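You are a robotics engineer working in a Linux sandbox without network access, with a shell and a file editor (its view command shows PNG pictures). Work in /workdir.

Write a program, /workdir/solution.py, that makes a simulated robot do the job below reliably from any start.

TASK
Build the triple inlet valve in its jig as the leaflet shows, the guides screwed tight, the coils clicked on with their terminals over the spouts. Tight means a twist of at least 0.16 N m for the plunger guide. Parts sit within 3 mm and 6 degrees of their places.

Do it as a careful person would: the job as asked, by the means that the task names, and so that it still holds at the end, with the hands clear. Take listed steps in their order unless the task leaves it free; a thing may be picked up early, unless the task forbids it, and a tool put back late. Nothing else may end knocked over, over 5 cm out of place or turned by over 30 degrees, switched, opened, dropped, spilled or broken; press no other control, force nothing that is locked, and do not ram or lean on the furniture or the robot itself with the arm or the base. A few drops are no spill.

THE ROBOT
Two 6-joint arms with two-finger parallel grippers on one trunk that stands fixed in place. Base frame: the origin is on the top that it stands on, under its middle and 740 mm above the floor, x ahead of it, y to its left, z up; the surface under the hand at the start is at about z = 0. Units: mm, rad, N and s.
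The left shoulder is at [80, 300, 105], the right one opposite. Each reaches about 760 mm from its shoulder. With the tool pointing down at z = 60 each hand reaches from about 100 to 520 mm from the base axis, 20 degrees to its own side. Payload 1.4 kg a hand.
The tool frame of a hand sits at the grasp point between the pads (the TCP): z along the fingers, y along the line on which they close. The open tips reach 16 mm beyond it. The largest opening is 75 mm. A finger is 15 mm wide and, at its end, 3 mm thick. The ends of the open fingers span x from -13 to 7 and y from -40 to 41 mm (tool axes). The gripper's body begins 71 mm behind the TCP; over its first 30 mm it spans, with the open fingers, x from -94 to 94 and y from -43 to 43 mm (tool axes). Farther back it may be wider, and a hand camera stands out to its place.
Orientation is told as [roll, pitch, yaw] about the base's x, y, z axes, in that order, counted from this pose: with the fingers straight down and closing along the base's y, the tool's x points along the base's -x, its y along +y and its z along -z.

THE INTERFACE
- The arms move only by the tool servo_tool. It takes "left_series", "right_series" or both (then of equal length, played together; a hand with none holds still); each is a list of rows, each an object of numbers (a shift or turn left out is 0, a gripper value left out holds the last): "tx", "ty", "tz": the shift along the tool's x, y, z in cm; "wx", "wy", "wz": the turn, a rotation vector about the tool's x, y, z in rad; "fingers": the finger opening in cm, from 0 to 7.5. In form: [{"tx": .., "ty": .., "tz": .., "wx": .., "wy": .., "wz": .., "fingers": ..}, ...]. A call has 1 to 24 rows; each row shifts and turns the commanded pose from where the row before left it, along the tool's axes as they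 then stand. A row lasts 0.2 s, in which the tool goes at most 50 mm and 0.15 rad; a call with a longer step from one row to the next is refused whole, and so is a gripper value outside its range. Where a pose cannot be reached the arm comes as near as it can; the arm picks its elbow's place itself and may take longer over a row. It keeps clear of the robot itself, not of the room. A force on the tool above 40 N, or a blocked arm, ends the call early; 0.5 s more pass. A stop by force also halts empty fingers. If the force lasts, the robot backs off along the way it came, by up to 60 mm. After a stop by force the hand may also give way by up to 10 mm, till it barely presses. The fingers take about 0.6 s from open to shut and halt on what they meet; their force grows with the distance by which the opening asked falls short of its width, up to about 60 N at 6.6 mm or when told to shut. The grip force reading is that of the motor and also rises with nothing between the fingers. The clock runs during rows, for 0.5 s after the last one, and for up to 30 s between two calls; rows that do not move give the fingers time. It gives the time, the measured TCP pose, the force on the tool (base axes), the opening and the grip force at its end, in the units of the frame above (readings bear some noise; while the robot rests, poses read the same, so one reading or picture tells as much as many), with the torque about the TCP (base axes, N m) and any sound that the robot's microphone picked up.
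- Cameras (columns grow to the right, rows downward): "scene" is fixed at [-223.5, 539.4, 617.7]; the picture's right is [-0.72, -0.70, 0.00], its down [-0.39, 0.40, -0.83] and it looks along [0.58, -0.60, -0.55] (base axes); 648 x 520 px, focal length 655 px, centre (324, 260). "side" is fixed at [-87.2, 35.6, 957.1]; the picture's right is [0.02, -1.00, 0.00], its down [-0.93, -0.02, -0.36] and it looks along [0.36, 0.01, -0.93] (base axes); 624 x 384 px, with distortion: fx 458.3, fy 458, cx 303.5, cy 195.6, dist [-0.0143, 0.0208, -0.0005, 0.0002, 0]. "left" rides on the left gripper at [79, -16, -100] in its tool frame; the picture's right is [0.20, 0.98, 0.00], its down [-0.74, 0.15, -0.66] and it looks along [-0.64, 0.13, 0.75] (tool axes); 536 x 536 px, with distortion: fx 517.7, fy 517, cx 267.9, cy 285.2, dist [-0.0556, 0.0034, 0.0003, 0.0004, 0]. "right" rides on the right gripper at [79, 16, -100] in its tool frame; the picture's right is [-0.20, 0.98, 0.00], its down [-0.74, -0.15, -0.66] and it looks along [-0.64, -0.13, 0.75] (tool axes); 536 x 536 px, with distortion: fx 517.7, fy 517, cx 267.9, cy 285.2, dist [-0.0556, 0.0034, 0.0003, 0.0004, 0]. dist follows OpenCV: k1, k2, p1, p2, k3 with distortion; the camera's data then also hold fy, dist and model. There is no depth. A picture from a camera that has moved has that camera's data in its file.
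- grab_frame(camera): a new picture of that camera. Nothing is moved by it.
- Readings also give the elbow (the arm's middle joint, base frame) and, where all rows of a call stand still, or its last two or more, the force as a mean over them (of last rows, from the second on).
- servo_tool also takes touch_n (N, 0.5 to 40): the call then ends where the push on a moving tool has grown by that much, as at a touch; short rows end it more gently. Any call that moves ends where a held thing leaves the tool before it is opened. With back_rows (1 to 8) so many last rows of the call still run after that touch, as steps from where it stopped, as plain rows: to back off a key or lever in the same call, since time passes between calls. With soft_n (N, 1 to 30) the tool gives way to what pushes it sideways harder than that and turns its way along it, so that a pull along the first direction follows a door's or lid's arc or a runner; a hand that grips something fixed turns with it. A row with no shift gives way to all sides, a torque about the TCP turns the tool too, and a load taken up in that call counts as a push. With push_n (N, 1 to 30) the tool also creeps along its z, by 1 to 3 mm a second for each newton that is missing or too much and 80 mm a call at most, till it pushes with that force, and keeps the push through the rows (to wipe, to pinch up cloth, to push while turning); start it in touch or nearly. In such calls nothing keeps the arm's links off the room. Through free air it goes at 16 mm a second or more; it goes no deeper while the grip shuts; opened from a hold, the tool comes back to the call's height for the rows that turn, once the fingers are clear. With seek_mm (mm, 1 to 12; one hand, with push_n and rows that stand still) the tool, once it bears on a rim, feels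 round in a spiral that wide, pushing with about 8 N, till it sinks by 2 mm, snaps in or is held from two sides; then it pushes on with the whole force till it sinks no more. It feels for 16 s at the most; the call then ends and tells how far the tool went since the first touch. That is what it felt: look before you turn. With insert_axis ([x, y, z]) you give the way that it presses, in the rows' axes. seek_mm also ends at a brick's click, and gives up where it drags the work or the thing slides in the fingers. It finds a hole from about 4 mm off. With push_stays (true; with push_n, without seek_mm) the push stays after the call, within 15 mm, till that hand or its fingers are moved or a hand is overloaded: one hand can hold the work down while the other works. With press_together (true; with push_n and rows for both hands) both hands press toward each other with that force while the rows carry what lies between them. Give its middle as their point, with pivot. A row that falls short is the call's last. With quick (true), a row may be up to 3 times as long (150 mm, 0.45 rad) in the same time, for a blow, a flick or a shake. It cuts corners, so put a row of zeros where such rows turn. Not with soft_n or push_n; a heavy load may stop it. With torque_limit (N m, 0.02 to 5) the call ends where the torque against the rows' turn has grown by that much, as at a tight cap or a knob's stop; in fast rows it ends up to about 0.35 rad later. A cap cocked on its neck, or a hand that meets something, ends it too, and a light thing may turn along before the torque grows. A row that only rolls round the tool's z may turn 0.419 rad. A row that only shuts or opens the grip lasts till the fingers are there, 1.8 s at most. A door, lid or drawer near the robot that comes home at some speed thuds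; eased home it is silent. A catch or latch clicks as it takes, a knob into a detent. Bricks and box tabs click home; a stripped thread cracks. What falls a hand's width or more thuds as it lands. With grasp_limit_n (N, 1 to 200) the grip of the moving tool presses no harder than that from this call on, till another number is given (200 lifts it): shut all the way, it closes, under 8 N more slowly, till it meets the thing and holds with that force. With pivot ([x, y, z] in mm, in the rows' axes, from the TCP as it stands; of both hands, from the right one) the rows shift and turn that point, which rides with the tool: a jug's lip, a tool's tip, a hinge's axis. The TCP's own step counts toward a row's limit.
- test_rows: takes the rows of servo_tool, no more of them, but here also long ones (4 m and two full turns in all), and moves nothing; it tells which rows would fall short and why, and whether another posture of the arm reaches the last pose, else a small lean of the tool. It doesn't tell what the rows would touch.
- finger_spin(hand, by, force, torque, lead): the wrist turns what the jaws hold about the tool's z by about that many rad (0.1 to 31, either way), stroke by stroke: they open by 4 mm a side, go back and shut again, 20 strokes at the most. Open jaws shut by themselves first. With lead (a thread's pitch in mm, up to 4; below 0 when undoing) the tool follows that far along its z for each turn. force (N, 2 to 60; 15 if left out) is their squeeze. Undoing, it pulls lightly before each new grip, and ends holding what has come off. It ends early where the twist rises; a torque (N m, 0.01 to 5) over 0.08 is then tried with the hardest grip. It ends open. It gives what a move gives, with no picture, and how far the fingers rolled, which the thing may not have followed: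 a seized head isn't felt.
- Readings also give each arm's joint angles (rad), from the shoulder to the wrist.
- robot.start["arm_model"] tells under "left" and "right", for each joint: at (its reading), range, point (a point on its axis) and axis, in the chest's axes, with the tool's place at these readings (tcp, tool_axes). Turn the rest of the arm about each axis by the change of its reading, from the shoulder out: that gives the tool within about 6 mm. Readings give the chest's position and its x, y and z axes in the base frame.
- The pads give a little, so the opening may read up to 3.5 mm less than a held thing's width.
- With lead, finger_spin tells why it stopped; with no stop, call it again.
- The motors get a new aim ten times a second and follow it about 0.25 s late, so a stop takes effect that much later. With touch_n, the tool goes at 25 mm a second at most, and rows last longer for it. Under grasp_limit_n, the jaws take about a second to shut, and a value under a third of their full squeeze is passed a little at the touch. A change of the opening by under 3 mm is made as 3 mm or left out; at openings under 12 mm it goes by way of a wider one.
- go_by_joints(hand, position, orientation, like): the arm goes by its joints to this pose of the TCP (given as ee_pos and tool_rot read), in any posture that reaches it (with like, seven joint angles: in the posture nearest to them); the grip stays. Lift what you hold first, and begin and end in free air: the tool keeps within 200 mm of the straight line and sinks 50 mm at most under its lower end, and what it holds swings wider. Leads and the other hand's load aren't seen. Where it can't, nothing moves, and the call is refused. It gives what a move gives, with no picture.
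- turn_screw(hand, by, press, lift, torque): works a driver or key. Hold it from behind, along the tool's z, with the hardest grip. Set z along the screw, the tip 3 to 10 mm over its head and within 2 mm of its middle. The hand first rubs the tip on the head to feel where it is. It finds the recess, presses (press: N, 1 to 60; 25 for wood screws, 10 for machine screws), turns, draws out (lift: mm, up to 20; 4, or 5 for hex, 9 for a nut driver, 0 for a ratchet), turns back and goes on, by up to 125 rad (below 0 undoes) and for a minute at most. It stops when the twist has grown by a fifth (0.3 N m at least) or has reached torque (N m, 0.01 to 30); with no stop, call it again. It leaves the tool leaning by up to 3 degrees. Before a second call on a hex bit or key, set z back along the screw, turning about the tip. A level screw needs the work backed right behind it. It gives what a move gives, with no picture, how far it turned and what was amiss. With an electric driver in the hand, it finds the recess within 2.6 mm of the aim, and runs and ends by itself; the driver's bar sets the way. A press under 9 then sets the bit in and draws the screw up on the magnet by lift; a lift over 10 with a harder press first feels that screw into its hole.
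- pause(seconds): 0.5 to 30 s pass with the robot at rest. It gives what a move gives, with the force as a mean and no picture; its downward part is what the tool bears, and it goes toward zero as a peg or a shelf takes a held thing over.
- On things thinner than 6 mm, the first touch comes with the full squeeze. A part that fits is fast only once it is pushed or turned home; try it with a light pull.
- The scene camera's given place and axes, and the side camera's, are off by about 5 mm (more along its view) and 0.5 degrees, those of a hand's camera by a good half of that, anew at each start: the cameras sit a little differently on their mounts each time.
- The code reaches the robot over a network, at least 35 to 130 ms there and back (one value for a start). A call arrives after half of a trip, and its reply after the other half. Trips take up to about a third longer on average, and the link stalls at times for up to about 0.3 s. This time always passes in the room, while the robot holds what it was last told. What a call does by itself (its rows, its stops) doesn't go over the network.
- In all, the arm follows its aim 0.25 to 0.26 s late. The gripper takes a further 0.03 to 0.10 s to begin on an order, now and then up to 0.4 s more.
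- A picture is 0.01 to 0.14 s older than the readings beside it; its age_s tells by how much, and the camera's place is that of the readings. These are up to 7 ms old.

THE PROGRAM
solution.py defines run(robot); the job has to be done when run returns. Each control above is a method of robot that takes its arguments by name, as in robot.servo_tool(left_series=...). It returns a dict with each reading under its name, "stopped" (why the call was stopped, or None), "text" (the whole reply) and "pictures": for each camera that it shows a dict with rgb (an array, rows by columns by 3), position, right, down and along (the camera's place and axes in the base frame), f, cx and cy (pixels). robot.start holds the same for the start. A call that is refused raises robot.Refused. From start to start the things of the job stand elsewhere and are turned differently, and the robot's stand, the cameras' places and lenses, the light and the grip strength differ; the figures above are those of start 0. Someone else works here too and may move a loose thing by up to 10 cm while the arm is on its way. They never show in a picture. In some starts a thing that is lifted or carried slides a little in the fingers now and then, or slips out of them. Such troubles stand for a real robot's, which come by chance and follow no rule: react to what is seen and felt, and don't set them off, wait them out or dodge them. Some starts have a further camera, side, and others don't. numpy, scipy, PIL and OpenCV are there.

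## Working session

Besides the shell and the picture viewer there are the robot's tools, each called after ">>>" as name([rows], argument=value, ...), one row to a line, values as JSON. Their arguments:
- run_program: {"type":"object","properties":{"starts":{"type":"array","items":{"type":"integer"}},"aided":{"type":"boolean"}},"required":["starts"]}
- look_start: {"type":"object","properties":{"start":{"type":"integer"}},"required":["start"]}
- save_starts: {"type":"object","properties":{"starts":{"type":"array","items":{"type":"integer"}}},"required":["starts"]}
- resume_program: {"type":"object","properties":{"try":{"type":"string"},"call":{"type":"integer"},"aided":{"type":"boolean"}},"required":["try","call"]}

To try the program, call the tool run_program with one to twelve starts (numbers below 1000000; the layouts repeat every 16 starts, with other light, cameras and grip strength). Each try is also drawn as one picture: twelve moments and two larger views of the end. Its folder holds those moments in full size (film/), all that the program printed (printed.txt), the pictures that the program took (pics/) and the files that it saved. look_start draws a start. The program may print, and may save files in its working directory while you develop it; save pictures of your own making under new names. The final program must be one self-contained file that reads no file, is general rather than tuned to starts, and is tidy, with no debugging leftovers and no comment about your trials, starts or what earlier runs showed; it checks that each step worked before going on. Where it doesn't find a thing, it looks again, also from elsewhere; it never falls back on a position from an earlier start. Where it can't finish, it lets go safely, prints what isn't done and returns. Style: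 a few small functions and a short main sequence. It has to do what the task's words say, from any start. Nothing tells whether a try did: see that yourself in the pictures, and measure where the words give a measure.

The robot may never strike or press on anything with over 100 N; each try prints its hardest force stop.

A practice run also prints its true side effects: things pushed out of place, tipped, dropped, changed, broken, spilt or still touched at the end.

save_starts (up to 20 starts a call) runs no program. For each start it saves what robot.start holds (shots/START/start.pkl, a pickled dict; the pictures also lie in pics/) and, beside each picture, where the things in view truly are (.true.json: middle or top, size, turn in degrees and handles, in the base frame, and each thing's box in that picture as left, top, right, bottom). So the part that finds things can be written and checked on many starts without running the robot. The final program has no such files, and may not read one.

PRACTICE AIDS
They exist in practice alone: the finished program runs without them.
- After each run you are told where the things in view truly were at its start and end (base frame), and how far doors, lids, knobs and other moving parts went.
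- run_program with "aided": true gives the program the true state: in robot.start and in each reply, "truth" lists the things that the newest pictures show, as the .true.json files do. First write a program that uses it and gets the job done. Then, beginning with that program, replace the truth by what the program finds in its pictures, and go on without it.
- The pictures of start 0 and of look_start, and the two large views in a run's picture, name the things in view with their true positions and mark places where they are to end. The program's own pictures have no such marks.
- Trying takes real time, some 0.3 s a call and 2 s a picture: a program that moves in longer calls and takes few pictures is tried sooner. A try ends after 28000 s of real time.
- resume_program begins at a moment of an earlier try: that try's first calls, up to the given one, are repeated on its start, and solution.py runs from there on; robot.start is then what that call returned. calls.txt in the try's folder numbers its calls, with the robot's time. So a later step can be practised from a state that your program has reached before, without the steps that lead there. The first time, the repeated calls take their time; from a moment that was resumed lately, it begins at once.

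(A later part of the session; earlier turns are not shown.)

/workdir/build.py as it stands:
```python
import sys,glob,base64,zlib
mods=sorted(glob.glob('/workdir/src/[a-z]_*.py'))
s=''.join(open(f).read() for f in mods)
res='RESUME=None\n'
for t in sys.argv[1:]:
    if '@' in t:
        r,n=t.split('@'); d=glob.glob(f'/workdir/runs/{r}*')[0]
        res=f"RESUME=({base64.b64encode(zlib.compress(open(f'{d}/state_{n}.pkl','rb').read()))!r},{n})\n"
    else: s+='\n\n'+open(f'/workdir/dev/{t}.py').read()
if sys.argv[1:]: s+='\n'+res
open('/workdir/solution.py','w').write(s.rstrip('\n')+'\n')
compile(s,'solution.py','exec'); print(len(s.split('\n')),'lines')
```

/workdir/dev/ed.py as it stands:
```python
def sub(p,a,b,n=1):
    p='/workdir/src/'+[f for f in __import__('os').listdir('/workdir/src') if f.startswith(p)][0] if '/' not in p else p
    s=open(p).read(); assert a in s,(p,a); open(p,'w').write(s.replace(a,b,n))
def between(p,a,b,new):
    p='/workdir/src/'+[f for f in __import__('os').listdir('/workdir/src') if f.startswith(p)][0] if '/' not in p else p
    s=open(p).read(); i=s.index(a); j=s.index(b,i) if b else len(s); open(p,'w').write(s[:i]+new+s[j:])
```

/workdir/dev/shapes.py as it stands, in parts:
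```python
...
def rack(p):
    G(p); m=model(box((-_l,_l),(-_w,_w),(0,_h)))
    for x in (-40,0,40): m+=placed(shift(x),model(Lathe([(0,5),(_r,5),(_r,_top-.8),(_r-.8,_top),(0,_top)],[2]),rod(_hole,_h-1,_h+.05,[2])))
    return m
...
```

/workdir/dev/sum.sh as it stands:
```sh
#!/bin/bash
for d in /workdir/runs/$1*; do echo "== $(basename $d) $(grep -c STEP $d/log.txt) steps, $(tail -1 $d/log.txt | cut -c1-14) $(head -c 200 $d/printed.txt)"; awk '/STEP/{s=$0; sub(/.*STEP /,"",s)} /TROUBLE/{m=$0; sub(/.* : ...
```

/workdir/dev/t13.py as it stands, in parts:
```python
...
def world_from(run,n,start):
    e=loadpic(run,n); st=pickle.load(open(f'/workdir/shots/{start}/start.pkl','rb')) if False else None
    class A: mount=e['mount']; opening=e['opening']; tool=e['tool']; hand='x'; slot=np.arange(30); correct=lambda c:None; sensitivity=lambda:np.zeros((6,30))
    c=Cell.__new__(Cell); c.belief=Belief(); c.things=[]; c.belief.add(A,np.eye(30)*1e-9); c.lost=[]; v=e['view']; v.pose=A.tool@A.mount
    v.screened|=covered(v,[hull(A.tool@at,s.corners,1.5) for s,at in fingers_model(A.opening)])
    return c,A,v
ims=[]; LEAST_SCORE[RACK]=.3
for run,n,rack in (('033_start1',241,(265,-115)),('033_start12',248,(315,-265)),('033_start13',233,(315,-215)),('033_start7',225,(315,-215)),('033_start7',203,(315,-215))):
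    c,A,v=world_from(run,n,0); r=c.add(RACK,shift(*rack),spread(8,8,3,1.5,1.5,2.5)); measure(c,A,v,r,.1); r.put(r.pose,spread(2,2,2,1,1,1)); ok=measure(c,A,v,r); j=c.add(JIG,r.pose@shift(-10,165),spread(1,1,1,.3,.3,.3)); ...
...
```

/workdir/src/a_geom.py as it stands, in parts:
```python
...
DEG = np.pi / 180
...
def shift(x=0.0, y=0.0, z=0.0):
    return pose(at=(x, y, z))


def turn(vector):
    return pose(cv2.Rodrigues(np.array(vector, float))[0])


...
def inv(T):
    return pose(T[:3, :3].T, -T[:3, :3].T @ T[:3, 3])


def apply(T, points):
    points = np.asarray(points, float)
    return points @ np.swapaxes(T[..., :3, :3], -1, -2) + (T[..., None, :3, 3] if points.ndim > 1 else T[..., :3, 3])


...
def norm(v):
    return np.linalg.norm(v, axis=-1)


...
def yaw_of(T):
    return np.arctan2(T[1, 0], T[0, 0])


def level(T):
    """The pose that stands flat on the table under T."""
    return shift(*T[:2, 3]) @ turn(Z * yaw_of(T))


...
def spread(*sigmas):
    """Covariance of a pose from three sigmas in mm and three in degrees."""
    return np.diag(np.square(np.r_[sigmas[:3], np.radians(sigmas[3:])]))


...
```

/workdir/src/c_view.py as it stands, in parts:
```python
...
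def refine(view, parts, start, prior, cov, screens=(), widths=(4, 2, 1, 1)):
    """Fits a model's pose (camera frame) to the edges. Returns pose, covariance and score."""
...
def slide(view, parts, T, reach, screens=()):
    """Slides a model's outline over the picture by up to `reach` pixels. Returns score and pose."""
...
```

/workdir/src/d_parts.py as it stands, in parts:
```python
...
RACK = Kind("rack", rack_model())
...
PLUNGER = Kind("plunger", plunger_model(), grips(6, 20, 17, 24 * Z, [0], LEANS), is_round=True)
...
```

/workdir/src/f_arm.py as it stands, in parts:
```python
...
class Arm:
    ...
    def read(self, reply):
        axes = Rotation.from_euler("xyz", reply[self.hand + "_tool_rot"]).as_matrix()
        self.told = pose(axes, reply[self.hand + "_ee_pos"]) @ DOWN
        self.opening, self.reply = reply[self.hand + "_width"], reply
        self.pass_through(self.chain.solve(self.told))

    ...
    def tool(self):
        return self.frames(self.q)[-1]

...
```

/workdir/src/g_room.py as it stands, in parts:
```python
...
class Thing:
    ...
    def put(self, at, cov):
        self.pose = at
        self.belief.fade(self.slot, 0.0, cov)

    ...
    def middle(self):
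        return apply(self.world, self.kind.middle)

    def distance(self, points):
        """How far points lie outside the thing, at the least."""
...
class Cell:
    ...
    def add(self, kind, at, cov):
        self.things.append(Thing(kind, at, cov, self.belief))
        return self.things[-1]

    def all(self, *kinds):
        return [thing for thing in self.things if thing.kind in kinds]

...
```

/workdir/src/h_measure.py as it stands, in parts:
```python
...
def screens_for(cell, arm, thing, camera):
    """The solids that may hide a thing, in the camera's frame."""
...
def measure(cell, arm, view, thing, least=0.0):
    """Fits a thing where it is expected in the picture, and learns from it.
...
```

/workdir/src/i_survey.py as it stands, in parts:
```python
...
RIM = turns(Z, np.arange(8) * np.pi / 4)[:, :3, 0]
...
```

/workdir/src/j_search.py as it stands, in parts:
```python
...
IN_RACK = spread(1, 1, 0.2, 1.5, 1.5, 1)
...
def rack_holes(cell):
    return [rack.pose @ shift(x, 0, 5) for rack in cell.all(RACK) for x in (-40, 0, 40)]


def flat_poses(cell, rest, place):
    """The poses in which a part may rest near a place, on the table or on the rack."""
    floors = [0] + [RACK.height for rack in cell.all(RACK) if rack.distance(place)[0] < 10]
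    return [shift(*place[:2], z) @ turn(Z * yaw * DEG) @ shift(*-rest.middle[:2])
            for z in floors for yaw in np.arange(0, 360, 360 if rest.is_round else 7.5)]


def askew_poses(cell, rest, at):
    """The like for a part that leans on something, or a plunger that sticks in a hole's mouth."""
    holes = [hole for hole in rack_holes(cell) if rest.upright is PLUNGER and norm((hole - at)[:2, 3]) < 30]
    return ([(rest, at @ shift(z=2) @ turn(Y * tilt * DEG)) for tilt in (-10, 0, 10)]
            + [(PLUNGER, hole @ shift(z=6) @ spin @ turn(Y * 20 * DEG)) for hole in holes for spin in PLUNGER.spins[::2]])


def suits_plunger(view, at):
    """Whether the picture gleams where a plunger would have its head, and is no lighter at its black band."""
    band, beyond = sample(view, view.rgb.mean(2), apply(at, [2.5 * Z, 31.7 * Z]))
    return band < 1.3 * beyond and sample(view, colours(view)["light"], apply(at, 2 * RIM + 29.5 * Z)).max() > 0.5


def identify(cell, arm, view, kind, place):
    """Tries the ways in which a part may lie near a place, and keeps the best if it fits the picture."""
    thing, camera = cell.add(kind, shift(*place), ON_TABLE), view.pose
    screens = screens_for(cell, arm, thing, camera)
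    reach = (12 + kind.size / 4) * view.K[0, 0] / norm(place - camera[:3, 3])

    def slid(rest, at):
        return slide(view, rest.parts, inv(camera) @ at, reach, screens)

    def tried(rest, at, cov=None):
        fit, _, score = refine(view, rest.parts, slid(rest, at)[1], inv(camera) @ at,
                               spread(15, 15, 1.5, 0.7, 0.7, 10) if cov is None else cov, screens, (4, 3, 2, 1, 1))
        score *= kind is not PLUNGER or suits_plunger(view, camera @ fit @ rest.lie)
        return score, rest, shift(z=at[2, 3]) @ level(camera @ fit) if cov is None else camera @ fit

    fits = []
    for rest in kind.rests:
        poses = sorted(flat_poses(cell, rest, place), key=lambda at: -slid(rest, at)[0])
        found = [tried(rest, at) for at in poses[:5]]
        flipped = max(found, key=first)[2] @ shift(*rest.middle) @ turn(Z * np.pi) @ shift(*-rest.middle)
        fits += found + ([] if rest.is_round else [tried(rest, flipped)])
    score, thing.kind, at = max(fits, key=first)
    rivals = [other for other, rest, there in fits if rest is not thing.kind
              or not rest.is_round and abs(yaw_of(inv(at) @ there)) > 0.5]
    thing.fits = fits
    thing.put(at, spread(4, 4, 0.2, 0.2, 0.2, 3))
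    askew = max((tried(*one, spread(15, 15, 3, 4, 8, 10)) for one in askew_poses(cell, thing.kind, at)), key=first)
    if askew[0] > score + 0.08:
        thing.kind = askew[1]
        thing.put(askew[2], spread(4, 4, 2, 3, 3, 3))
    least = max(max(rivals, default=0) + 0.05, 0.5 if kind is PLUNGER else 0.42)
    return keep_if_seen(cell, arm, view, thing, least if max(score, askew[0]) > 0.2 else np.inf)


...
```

View /workdir/dev/m.png

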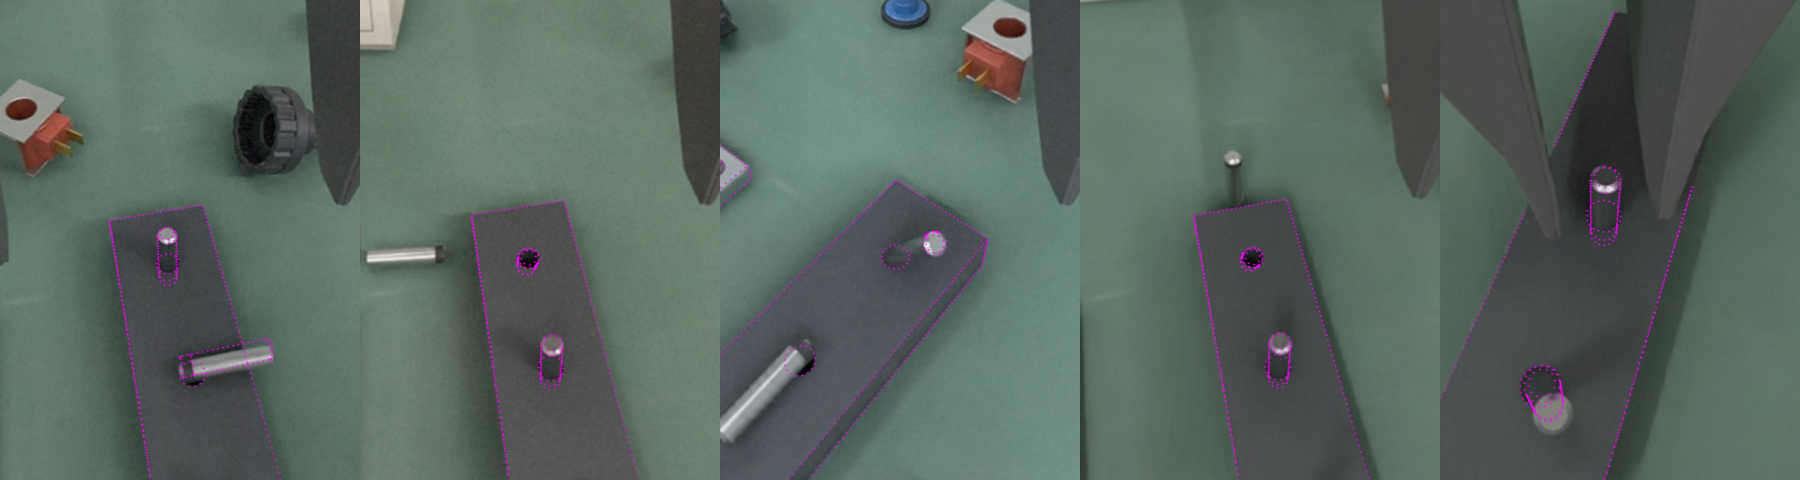

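```bash
cd /workdir && python3 - <<'E'
exec(open('/workdir/dev/ed.py').read())
between('j_','def askew_poses','def suits_plunger','''def askew_poses(cell, rest, at):
    """The like, with their covariances, for a part that leans on something or a plunger in a hole's mouth."""
    holes = [hole for hole in rack_holes(cell) if rest.upright is PLUNGER and norm((hole - at)[:2, 3]) < 30]
    return ([(rest, at @ shift(z=2) @ turn(Y * tilt * DEG), spread(6, 6, 3, 4, 8, 10))
             for tilt in (-10, 0, 10) if rest is not PLUNGER]
            + [(PLUNGER, hole @ shift(z=5) @ spin @ turn(Y * 18 * DEG), spread(0.7, 0.7, 2, 8, 8, 1))
               for hole in holes for spin in PLUNGER.spins[::2]])


''')
between('j_','    reach = (12 + kind.size / 4)','    fits = []','''    pixels_per_mm = view.K[0, 0] / norm(place - camera[:3, 3])

    def slid(rest, at, reach=12 + kind.size / 4):
        return slide(view, rest.parts, inv(camera) @ at, reach * pixels_per_mm, screens)

    def tried(rest, at, cov=None):
        start = slid(rest, at) if cov is None else slid(rest, at, 3)
        fit, _, score = refine(view, rest.parts, start[1], inv(camera) @ at,
                               spread(15, 15, 1.5, 0.7, 0.7, 10) if cov is None else cov, screens, (4, 3, 2, 1, 1))
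        score *= kind is not PLUNGER or suits_plunger(view, camera @ fit @ rest.lie)
        return score, rest, shift(z=at[2, 3]) @ level(camera @ fit) if cov is None else camera @ fit

''')
sub('j_','''max((tried(*one, spread(15, 15, 3, 4, 8, 10)) for one in askew_poses(cell, thing.kind, at)), key=first)''','''max((tried(*one) for one in askew_poses(cell, thing.kind, at)), key=first, default=[0])''')
E
sed -i 's/^ims=\[\]; /Thing.fit=[0,0]; ims=[]; /' dev/t13.py; python3 dev/t13.py 2>&1 | cut -c1-170
```

```text
033_start1 rack True 0.5
  hole False 0  hole False 0.22  hole True 0.58
   [ 222.53 -114.51    6.83] False 0.5s [ 222.53 -114.51   15.05] 0 tilt 0.0 0 ['0.00@1:16z16', '0.00@1:131z16', '0.00@1:10z16', '0.00@1:-47z16']
   [ 262.53 -114.7     6.56] True 0.8s [ 264.73 -125.84   19.  ] 1 tilt 0.0 0.56 ['0.56@1:-90z16', '0.48@1:-96z16', '0.00@1:90z16', '0.00@0:0z16']
033_start12 rack True 0.71
  hole False 0  hole True 0.6  hole False 0.14
   [ 266.01 -267.64    5.54] False 0.4s [ 266.01 -267.64   15.05] 0 tilt 0.0 0 ['0.00@1:9z16', '0.00@1:36z16', '0.00@1:22z16', '0.00@1:14z16']
   [ 346.   -268.99    5.49] False 0.6s [ 338.76 -267.49   15.05] 0 tilt 0.0 0.45 ['0.00@1:121z16', '0.00@1:-92z16', '0.00@1:-63z16', '0.00@1:-59z16']
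   [ 357. -231.    0.] True 0.4s [ 361.6  -225.15    3.15] 1 tilt 0.0 0.55 ['0.56@1:88z0', '0.56@1:83z0', '0.54@1:88z0', '0.00@1:-96z0']
033_start13 rack True 0.58
  hole True 0.71  hole False 0.2  hole False 0.13
   [ 305.98 -225.3     5.73] False 1.1s [ 295.06 -226.1    19.  ] 1 tilt 0.0 0.56 ['0.56@1:177z16', '0.51@1:-3z16', '0.48@1:-3z16', '0.43@1:171z16']
   [ 345.95 -226.88    5.48] False 0.6s [ 350.37 -237.05   15.05] 0 tilt 0.0 0.46 ['0.46@0:-0z0', '0.29@1:-28z16', '0.24@0:0z16', '0.00@1:148z16']
   [ 294. -222.    0.] True 1.0s [ 295.21 -223.97   19.  ] 1 tilt 0.0 0.6 ['0.60@1:177z16', '0.52@1:-3z16', '0.43@1:171z16', '0.34@0:0z0']
   [ 360. -231.    0.] False 0.6s [ 350.43 -237.03   15.05] 0 tilt 0.0 0.46 ['0.46@0:-0z0', '0.28@1:-116z16', '0.00@1:63z16', '0.00@1:-69z16']
033_start7 rack True 0.6
  hole False 0  hole True 0.55  hole False 0.07
   [ 279.6  -215.6     5.35] False 0.4s [ 279.6  -215.6    15.05] 0 tilt 0.0 0 ['0.00@1:122z16', '0.00@1:119z16', '0.00@1:-65z16', '0.00@1:-51z16']
   [ 359.6  -216.12    5.38] False 0.6s [ 352.29 -214.58   15.05] 0 tilt 0.0 0.43 ['0.00@1:89z16', '0.00@1:79z16', '0.00@1:175z16', '0.00@1:137z16']
   [ 408. -219.    0.] True 0.4s [ 399.65 -217.38    3.15] 1 tilt 0.0 0.55 ['0.55@1:-4z0', '0.52@1:-10z0', '0.44@0:0z0', '0.00@1:176z0']
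033_start7 rack True 0.68
  hole True 0.44  hole True 0.69  hole False 0
   [ 359.1  -216.07    4.83] False 0.4s [ 359.1  -216.07   15.05] 0 tilt 0.0 0 ['0.00@1:99z16', '0.00@1:94z16', '0.00@1:80z16', '0.00@1:73z16']
```

View /workdir/dev/m.png

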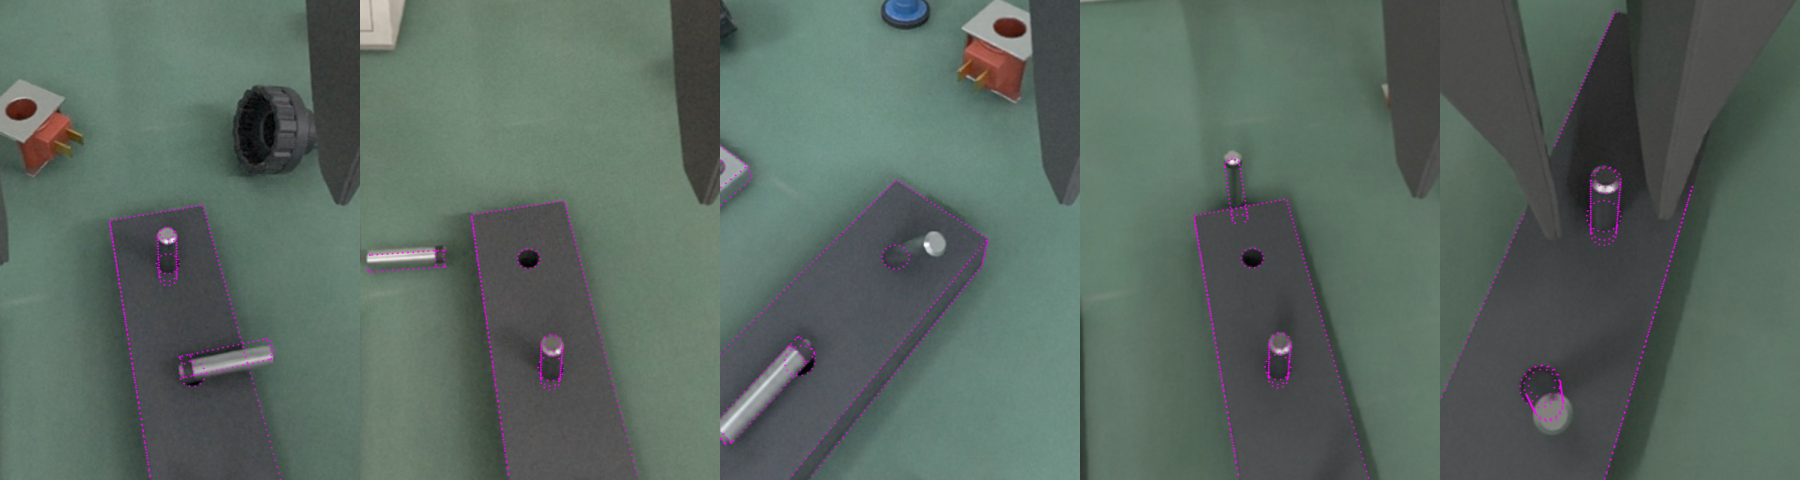

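```bash
cd /workdir && cat > dev/t15.py <<'E'
s=open('/workdir/dev/t13.py').read(); exec(s[:s.index('for run,n,rack')])
c,A,v=world_from('033_start13',233,0); r=c.add(RACK,shift(315,-215),spread(8,8,3,1.5,1.5,2.5)); measure(c,A,v,r,.1); r.put(r.pose,spread(2,2,2,1,1,1)); measure(c,A,v,r)
cam=v.pose=A.tool@A.mount; h=rack_holes(c)[2]; t=c.add(PLUNGER,h,IN_RACK); scr=screens_for(c,A,t,cam); print(h[:3,3],cam[:3,3])
for tilt in (12,20,28):
  out=[]
  for spin in PLUNGER.spins:
    at=h@shift(z=5)@spin@turn(Y*tilt*DEG); cov=spread(.7,.7,2,8,8,1)
    for st in (slide(v,PLUNGER.parts,inv(cam)@at,7,scr)[1],):
        f,_,sc=refine(v,PLUNGER.parts,st,inv(cam)@at,cov,scr,(4,3,2,1,1)); W=cam@f
        out.append((round(sc,2),suits_plunger(v,W),round(np.degrees(yaw_of(spin))),(W-h)[:3,3].round(1).tolist(),np.degrees(np.arccos(W[2,2])).round()))
  print(tilt,sorted(out)[::-1][:4])
E
python3 dev/t15.py
```

```text
[ 345.95 -226.88    5.48] [ 270.49 -282.79  177.58]
12 [(np.float64(0.36), np.False_, -150, [0.4, -0.4, 5.0], np.float64(24.0)), (np.float64(0.27), np.False_, -30, [0.3, -0.4, 5.7], np.float64(20.0)), (np.float64(0.25), np.False_, -60, [-0.0, -0.2, 4.7], np.float64(14.0)), (np.float64(0.24), np.False_, -45, [0.3, -0.4, 5.6], np.float64(20.0))]
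20 [(np.float64(0.44), np.True_, -75, [0.0, 0.0, 5.2], np.float64(27.0)), (np.float64(0.43), np.True_, -90, [0.1, 0.0, 5.6], np.float64(27.0)), (np.float64(0.42), np.True_, -105, [0.1, 0.0, 5.7], np.float64(27.0)), (np.float64(0.38), np.False_, -135, [0.5, -0.4, 5.1], np.float64(25.0))]
28 [(np.float64(0.44), np.True_, -75, [-0.0, 0.1, 5.0], np.float64(27.0)), (np.float64(0.43), np.True_, -90, [0.2, 0.2, 5.5], np.float64(27.0)), (np.float64(0.41), np.True_, -105, [0.1, -0.1, 5.7], np.float64(26.0)), (np.float64(0.37), np.False_, -150, [0.5, -0.3, 5.3], np.float64(25.0))]
```

```bash
cd /workdir && python3 - <<'E'
exec(open('/workdir/dev/ed.py').read())
between('j_','def flat_poses','def askew_poses','''def floor_under(cell, place):
    return RACK.height * any(rack.distance(np.r_[place[:2], 5])[0] < 0 for rack in cell.all(RACK))


def flat_poses(cell, rest, place):
    """The poses in which a part may rest near a place, on the table or on the rack."""
    return [shift(*place[:2], z) @ turn(Z * yaw * DEG) @ shift(*-rest.middle[:2])
            for z in {floor_under(cell, near) for near in place + 12 * RIM}
            for yaw in np.arange(0, 360, 360 if rest.is_round else 7.5)]


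''')
sub('j_','''        score *= kind is not PLUNGER or suits_plunger(view, camera @ fit @ rest.lie)
        return score, rest, shift(z=at[2, 3]) @ level(camera @ fit) if cov is None else camera @ fit
''','''        fit = camera @ fit
        score *= kind is not PLUNGER or suits_plunger(view, fit @ rest.lie)
        if cov is not None:
            return score, rest, fit
        floor = floor_under(cell, apply(fit, rest.middle))
        return score * (abs(floor - at[2, 3]) < 1), rest, shift(z=floor) @ level(fit)
''')
sub('j_','''    least = max(max(rivals, default=0) + 0.05, 0.5 if kind is PLUNGER else 0.42)
''','''    least = max(max(rivals, default=0) + 0.05, 0.42)
''')
E
python3 dev/t13.py 2>&1 | grep -v "False 0.[0-9]s" | cut -c1-170; python3 build.py x_log x_full
```

```text
033_start1 rack True 0.5
  hole False 0  hole False 0.22  hole True 0.58
   [ 262.53 -114.7     6.56] True 0.7s [ 264.73 -125.84   19.  ] 1 tilt 0.0 0.56 ['0.56@1:-90z16', '0.48@1:-96z16', '0.00@1:90z16', '0.00@0:0z16']
033_start12 rack True 0.71
  hole False 0  hole True 0.6  hole False 0.14
   [ 357. -231.    0.] True 0.5s [ 361.6  -225.15    3.15] 1 tilt 0.0 0.55 ['0.56@1:88z0', '0.56@1:83z0', '0.54@1:88z0', '0.00@1:-96z0']
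033_start13 rack True 0.58
  hole True 0.71  hole False 0.2  hole False 0.13
   [ 305.98 -225.3     5.73] False 1.0s [ 295.06 -226.1    19.  ] 1 tilt 0.0 0.56 ['0.56@1:177z16', '0.51@1:-3z16', '0.48@1:-3z16', '0.43@1:171z16']
   [ 345.95 -226.88    5.48] True 0.7s [ 345.89 -232.96   25.09] 0 tilt 30.0 0.5 ['0.29@1:-28z16', '0.24@0:0z16', '0.00@1:148z16', '0.00@1:147z16']
   [ 294. -222.    0.] True 1.0s [ 295.21 -223.97   19.  ] 1 tilt 0.0 0.6 ['0.60@1:177z16', '0.52@1:-3z16', '0.43@1:171z16', '0.15@0:0z16']
033_start7 rack True 0.6
  hole False 0  hole True 0.55  hole False 0.07
   [ 408. -219.    0.] True 0.4s [ 399.65 -217.38    3.15] 1 tilt 0.0 0.55 ['0.55@1:-4z0', '0.52@1:-10z0', '0.44@0:0z0', '0.00@1:176z0']
033_start7 rack True 0.68
  hole True 0.44  hole True 0.69  hole False 0
1955 lines
```

>>> run_program(starts=[80,83,84,104,49,53,54,55,73,82,75,76])

```text
start 80: the simulator could not run this start; take another

start 83: the simulator could not run this start; take another

start 84: the simulator could not run this start; take another

start 104: the simulator could not run this start; take another

start 49: the simulator could not run this start; take another

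start 53: the simulator could not run this start; take another

start 54: the program ran to its end; ended at 2100 s after 888 calls; force stops 0; side effects: none; picture: runs/034_start54/film.png
truly, at the start (base frame, mm): valve body middle [175.0, -53.0, 17.0], turned 170.0 degrees; diaphragm middle [403.0, 264.0, 10.0], turned -165.0 degrees; diaphragm middle [360.0, 390.0, 10.0], turned 50.0 degrees; diaphragm middle [353.0, 170.0, 10.0], turned -50.0 degrees; plunger guide middle [343.0, -400.0, 14.0], turned 151.0 degrees; coil middle [139.0, -364.0, 12.0], turned -85.0 degrees; plunger guide middle [439.0, -24.0, 14.0], turned -63.0 degrees; coil middle [355.0, -292.0, 12.0], turned 99.0 degrees; plunger guide middle [466.0, -190.0, 14.0], turned -43.0 degrees; coil middle [322.0, -235.0, 12.0], turned 158.0 degrees; leaflet middle [641.0, -58.0, 133.0], turned -98.0 degrees
truly, at the end (base frame, mm): valve body middle [304.0, 0.0, 25.0], turned -90.0 degrees; diaphragm middle [306.0, 0.0, 44.0], turned -130.0 degrees; diaphragm middle [305.0, 55.0, 44.0], turned -2.0 degrees; diaphragm middle [305.0, -55.0, 44.0], turned -87.0 degrees; plunger guide middle [305.0, 0.0, 60.0], turned -48.0 degrees; coil middle [298.0, 0.0, 71.0], turned -90.0 degrees; plunger guide middle [305.0, -55.0, 60.0], turned -96.0 degrees; coil middle [298.0, -55.0, 71.0], turned -90.0 degrees; plunger guide middle [306.0, 55.0, 60.0], turned 179.0 degrees; coil middle [299.0, 55.0, 71.0], turned -90.0 degrees

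start 55: the simulator could not run this start; take another

start 73: the program did not end by itself; ended at 147 s after 62 calls; force stops 0; side effects: none; picture: runs/034_start73/film.png
truly, at the start (base frame, mm): valve body middle [456.0, 186.0, 17.0], turned -20.0 degrees; diaphragm middle [199.0, 27.0, 10.0], turned -116.0 degrees; plunger middle [275.0, -165.0, 20.0], turned -90.0 degrees; diaphragm middle [383.0, -58.0, 10.0], turned 122.0 degrees; plunger middle [315.0, -165.0, 20.0], turned -90.0 degrees; diaphragm middle [418.0, 9.0, 10.0], turned -103.0 degrees; plunger middle [355.0, -165.0, 20.0], turned -90.0 degrees; plunger guide middle [262.0, -380.0, 14.0], turned -96.0 degrees; coil middle [76.0, -64.0, 12.0], turned -6.0 degrees; plunger guide middle [439.0, -102.0, 14.0], turned -127.0 degrees; coil middle [179.0, -197.0, 12.0], turned 88.0 degrees; plunger guide middle [377.0, -281.0, 14.0], turned 129.0 degrees; coil middle [465.0, -164.0, 12.0], turned 1.0 degrees; leaflet middle [646.0, -111.0, 133.0], turned -97.0 degrees
truly, at the end (base frame, mm): valve body middle [456.0, 186.0, 17.0], turned -20.0 degrees; diaphragm middle [199.0, 27.0, 10.0], turned -116.0 degrees; plunger middle [275.0, -165.0, 20.0], turned -90.0 degrees; diaphragm middle [383.0, -58.0, 10.0], turned 122.0 degrees; plunger middle [315.0, -165.0, 20.0], turned -90.0 degrees; diaphragm middle [418.0, 9.0, 10.0], turned -103.0 degrees; plunger middle [355.0, -165.0, 20.0], turned -90.0 degrees; plunger guide middle [262.0, -380.0, 14.0], turned -96.0 degrees; coil middle [76.0, -64.0, 12.0], turned -6.0 degrees; plunger guide middle [439.0, -102.0, 14.0], turned -127.0 degrees; coil middle [179.0, -197.0, 12.0], turned 88.0 degrees; plunger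 guide middle [377.0, -281.0, 14.0], turned 129.0 degrees; coil middle [465.0, -164.0, 12.0], turned 1.0 degrees

start 82: the simulator could not run this start; take another

start 75: the program ran to its end; ended at 2075 s after 945 calls; force stops 0; side effects: none; picture: runs/034_start75/film.png
truly, at the start (base frame, mm): valve body middle [213.0, 186.0, 17.0], turned 142.0 degrees; diaphragm middle [249.0, 53.0, 10.0], turned 89.0 degrees; plunger middle [275.0, -265.0, 20.0], turned -90.0 degrees; diaphragm middle [192.0, 37.0, 10.0], turned -105.0 degrees; plunger middle [315.0, -265.0, 20.0], turned -90.0 degrees; diaphragm middle [374.0, 88.0, 10.0], turned 124.0 degrees; plunger middle [355.0, -265.0, 20.0], turned -90.0 degrees; plunger guide middle [253.0, -459.0, 14.0], turned 14.0 degrees; coil middle [424.0, -542.0, 12.0], turned 26.0 degrees; plunger guide middle [389.0, -58.0, 14.0], turned -171.0 degrees; coil middle [503.0, -325.0, 12.0], turned -110.0 degrees; plunger guide middle [449.0, -175.0, 14.0], turned -96.0 degrees; coil middle [342.0, -383.0, 12.0], turned -3.0 degrees; leaflet middle [642.0, 5.0, 133.0], turned -86.0 degrees
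truly, at the end (base frame, mm): valve body middle [303.0, -101.0, 25.0], turned -90.0 degrees; diaphragm middle [304.0, -155.0, 44.0], turned 89.0 degrees; diaphragm middle [305.0, -101.0, 44.0], turned -121.0 degrees; diaphragm middle [305.0, -46.0, 44.0], turned 24.0 degrees; plunger guide middle [305.0, -156.0, 60.0], turned -179.0 degrees; coil middle [298.0, -101.0, 71.0], turned -89.0 degrees; plunger guide middle [305.0, -101.0, 60.0], turned -86.0 degrees; coil middle [298.0, -156.0, 71.0], turned -90.0 degrees; plunger guide middle [305.0, -46.0, 60.0], turned 156.0 degrees; coil middle [298.0, -46.0, 71.0], turned -90.0 degrees

start 76: the program ran to its end; ended at 1902 s after 805 calls; force stops 0; side effects: none; picture: runs/034_start76/film.png
truly, at the start (base frame, mm): valve body middle [389.0, 187.0, 17.0], turned 88.0 degrees; diaphragm middle [185.0, -125.0, 10.0], turned -138.0 degrees; plunger middle [275.0, -265.0, 20.0], turned -90.0 degrees; diaphragm middle [417.0, 49.0, 10.0], turned 75.0 degrees; plunger middle [315.0, -265.0, 20.0], turned -90.0 degrees; diaphragm middle [393.0, -24.0, 10.0], turned 110.0 degrees; plunger middle [355.0, -265.0, 20.0], turned -90.0 degrees; plunger guide middle [268.0, -537.0, 14.0], turned 114.0 degrees; coil middle [436.0, -383.0, 12.0], turned 27.0 degrees; plunger guide middle [406.0, -171.0, 14.0], turned 161.0 degrees; coil middle [308.0, -485.0, 12.0], turned -75.0 degrees; plunger guide middle [189.0, -251.0, 14.0], turned -91.0 degrees; coil middle [120.0, -465.0, 12.0], turned -116.0 degrees; leaflet middle [626.0, -30.0, 133.0], turned -100.0 degrees
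truly, at the end (base frame, mm): valve body middle [303.0, -100.0, 25.0], turned -90.0 degrees; diaphragm middle [304.0, -155.0, 44.0], turned -168.0 degrees; diaphragm middle [304.0, -46.0, 44.0], turned 53.0 degrees; diaphragm middle [304.0, -100.0, 44.0], turned 122.0 degrees; plunger guide middle [304.0, -45.0, 60.0], turned 123.0 degrees; coil middle [298.0, -100.0, 71.0], turned -90.0 degrees; plunger guide middle [304.0, -100.0, 60.0], turned -78.0 degrees; coil middle [297.0, -155.0, 71.0], turned -90.0 degrees; plunger guide middle [304.0, -155.0, 60.0], turned -121.0 degrees; coil middle [298.0, -45.0, 71.0], turned -90.0 degrees
```

```bash
cd /workdir; df -h . /tmp | cat; free -m; nproc; du -sh runs; ls runs | tail -14; for d in runs/034*; do echo $d $(ls $d | tr '\n' ' ' | cut -c1-150); done; tail -5 runs/034_start73/log.txt | cut -c1-200; cat runs/034_start73/printed.txt | tail; tail -3 runs/034_start73/calls.txt | cut -c1-200
```

```text
Filesystem      Size  Used Avail Use% Mounted on
/dev/vda        252G  6.1G   76G   8% /
/dev/vda        252G  6.1G   76G   8% /
               total        used        free      shared  buff/cache   available
Mem:            3984         369        3470          13         386        3615
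Swap:              0           0           0
2
4.6G	runs
033_start13
033_start7
034_start104
034_start49
034_start53
034_start54
034_start55
034_start73
034_start75
034_start76
034_start80
034_start82
034_start83
034_start84
runs/034_start104 log.txt o pics printed.txt solution.py state_53.pkl
runs/034_start49 log.txt o pics printed.txt solution.py state_52.pkl
runs/034_start53 log.txt o pics printed.txt solution.py state_51.pkl
runs/034_start54 calls.txt film film.png log.txt o pics printed.txt solution.py state_162.pkl state_207.pkl state_241.pkl state_272.pkl state_303.pkl state_328.pkl sta
runs/034_start55 log.txt o pics printed.txt solution.py state_48.pkl
runs/034_start73 calls.txt film film.png log.txt o pics printed.txt solution.py state_51.pkl
runs/034_start75 calls.txt film film.png log.txt o pics printed.txt solution.py state_132.pkl state_162.pkl state_188.pkl state_228.pkl state_261.pkl state_294.pkl sta
runs/034_start76 calls.txt film film.png log.txt o pics printed.txt solution.py state_110.pkl state_147.pkl state_172.pkl state_197.pkl state_220.pkl state_249.pkl sta
runs/034_start80 log.txt o pics printed.txt solution.py state_62.pkl
runs/034_start82 log.txt o pics printed.txt solution.py
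runs/034_start83 log.txt o pics printed.txt solution.py state_52.pkl
runs/034_start84 log.txt o pics printed.txt solution.py state_50.pkl
[  61   152s]      see rack ok s=0.61  (-0.2 0.0 -0.1 0.0 0.0 0.0)
[  61   152s]      see leaflet out of view
[  61   157s]      see plunger g ok s=0.61  (-0.2 -0.2 -0.6 -0.0 -0.2 0.1)
[  61   157s]    identify plunger guide [450. -90.   0.] True 4.8s ['0.62@1:-127', '0.33@1:-121', '0.31@0:-0', '0.22@1:-27', '0.18@1:52']
[  61   157s]   search_at
60 139.8 s servo_tool
61 139.9 s grab_frame
62 146.8 s servo_tool
```

```bash
cd /workdir && (dmesg 2>/dev/null | grep -i -E "oom|killed" | tail -12 | cut -c1-200); for d in runs/034*; do echo $(basename $d) $(tail -1 $d/log.txt | cut -c1-70); done; dev/sum.sh 034 8 | cut -c1-200
```

```text
034_start104 [ 57 276s] see plunger ok s=0.66 (0.2 0.3 0.0 0.1 -0.1 0.0)
034_start49 [ 52 259s] search_at
034_start53 [ 54 254s] see plunger ok s=0.62 (0.4 -0.2 -0.3 -0.1 -0.0 0.0
034_start54 [ 888 2754s] END
034_start55 [ 63 720s] see rack out of view
034_start73 [ 61 157s] search_at
034_start75 [ 945 2741s] END
034_start76 [ 805 2630s] END
034_start80 [ 80 740s] see leaflet ok s=0.96 (-0.2 -7.6 -0.1 -0.0 0.0 0.0
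034_start82 [ 55 262s] see jig ok s=0.67 (0.4 -0.4 -0.1 -0.0 0.0 -0.1)
034_start83 [ 69 736s] search_at
034_start84 [ 60 291s] see leaflet ok s=0.63 (7.9 11.1 0.5 0.0 -0.1 1.5)
== 034_start104 1 steps, [  57   276s]  
== 034_start49 1 steps, [  52   259s]  
== 034_start53 1 steps, [  54   254s]  
== 034_start54 16 steps, [ 888  2754s]  
[  77  1152s] fit_body () :: a place on the table cannot be seen
[ 583  2133s] fit_guide (55.0,) :: the plunger guide is not where it was
== 034_start55 1 steps, [  63   720s]  
== 034_start73 1 steps, [  61   157s]  
== 034_start75 16 steps, [ 945  2741s]  
== 034_start76 16 steps, [ 805  2630s]  
[ 116  1224s] fit_diaphragm (-55.0,) :: the diaphragm is not where it was
[ 547  2093s] fit_guide (55.0,) :: the plunger guide is not where it was
== 034_start80 1 steps, [  80   740s]  
== 034_start82 0 steps, [  55   262s]  
== 034_start83 1 steps, [  69   736s]  
== 034_start84 1 steps, [  60   291s]  
```

```bash
cd /workdir && python3 build.py x_log x_full; cat dev/ov.py; ls runs/034_start76/o | awk -F. '$1>=530&&$1<=560&&$2=="jpg"' | tr '\n' ' '; sed -n 815,842p runs/034_start76/log.txt | cut -c1-150 | grep -v "fingers"; python3 dev/ov.py 034_start76 0 537 547 2>&1 | tail -1
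```

```text
1959 lines
import sys,cv2,numpy as np,glob
sys.path.insert(0,'/workdir/dev'); from mont import mont
d=glob.glob(f'/workdir/runs/{sys.argv[1]}*')[0]; crop=int(sys.argv[2]); ims=[]
for n in sys.argv[3:]:
    im=cv2.imread(f'{d}/o/{int(n):04d}.jpg')
    if crop: im=im[400-crop//2:400+crop//2,402-crop//2:402+crop//2]
    im=cv2.resize(im,(480,480),interpolation=cv2.INTER_AREA); cv2.putText(im,n,(4,16),0,.6,(0,255,255),2); ims.append(im)
mont(ims,'/workdir/dev/m.png',min(4,len(ims)) if len(ims)!=6 else 3)
0533.jpg 0537.jpg 0547.jpg 0552.jpg 0556.jpg 0558.jpg 0560.jpg [ 527  2053s]       see plunger g ok s=0.58  (-1.7 -0.0 -0.1 -0.0 0.2 -0.1)
[ 528  2054s]       glide [ 253. -544.   28.] err (0.6 0.3 0.9 0.1 0.4 -0.2) F [0.1, -0.9, 1.3]
[ 528  2054s]    close_on right plunger guide@[ 260. -539.   20.]
[ 529  2056s]       see plunger g ok s=0.57  (-0.4 0.1 -0.2 0.0 0.3 0.1)
[ 530  2057s]       settle (0.6 0.4 1.1 0.2 0.1 -0.3) -> (0.3 0.3 -0.4 0.2 0.5 -0.3) 1
[ 532  2061s]      glide [ 254. -544.   75.] err (-0.3 0.2 -1.6 -0.0 0.0 0.0) F [0.2, -0.2, -2.3]
[ 533  2062s]      see plunger g* ok s=0.62  (0.3 0.5 0.3 1.5 0.5 1.8)
[ 533  2062s]  set_down right
[ 537  2075s]     see plunger g* ok s=0.56 WIDE (-0.9 -0.3 1.9 -1.1 5.3 -1.9)
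[ 537  2075s]     see jig out of view
[ 538  2078s]     glide [332. 185.  29.] err (-0.5 3.0 5.0 0.8 0.2 0.1) F [0.1, -0.4, 1.5]
[ 539  2081s]     glide [332. 185.  21.] err (0.8 3.4 13.6 1.0 -0.8 0.0) F [0.0, -0.2, 4.3]
[ 539  2081s]   let_go right 54.6
[ 541  2083s]      glide [333. 189.  90.] err (-0.7 -0.0 -5.2 -0.8 0.2 0.1) F [-0.5, -1.1, -3.0]
[ 541  2083s] fetch plunger guide@[336. 185.  26.]
[ 541  2083s]  pick left plunger guide@[336. 185.  26.]
[ 541  2083s]   reach_for left plunger guide@[336. 185.  26.]
[ 547  2093s]      see plunger g NO s=0.16 WIDE (-24.1 6.6 -0.7 0.2 0.1 -0.0)
[ 547  2093s]    !! TROUBLE in reach_for : the plunger guide is not where it was
[ 547  2093s]   !! TROUBLE in pick : the plunger guide is not where it was
[ 547  2093s]  !! TROUBLE in fetch : the plunger guide is not where it was
[ 547  2093s] free_hands
[ 550  2096s] find_parts
```

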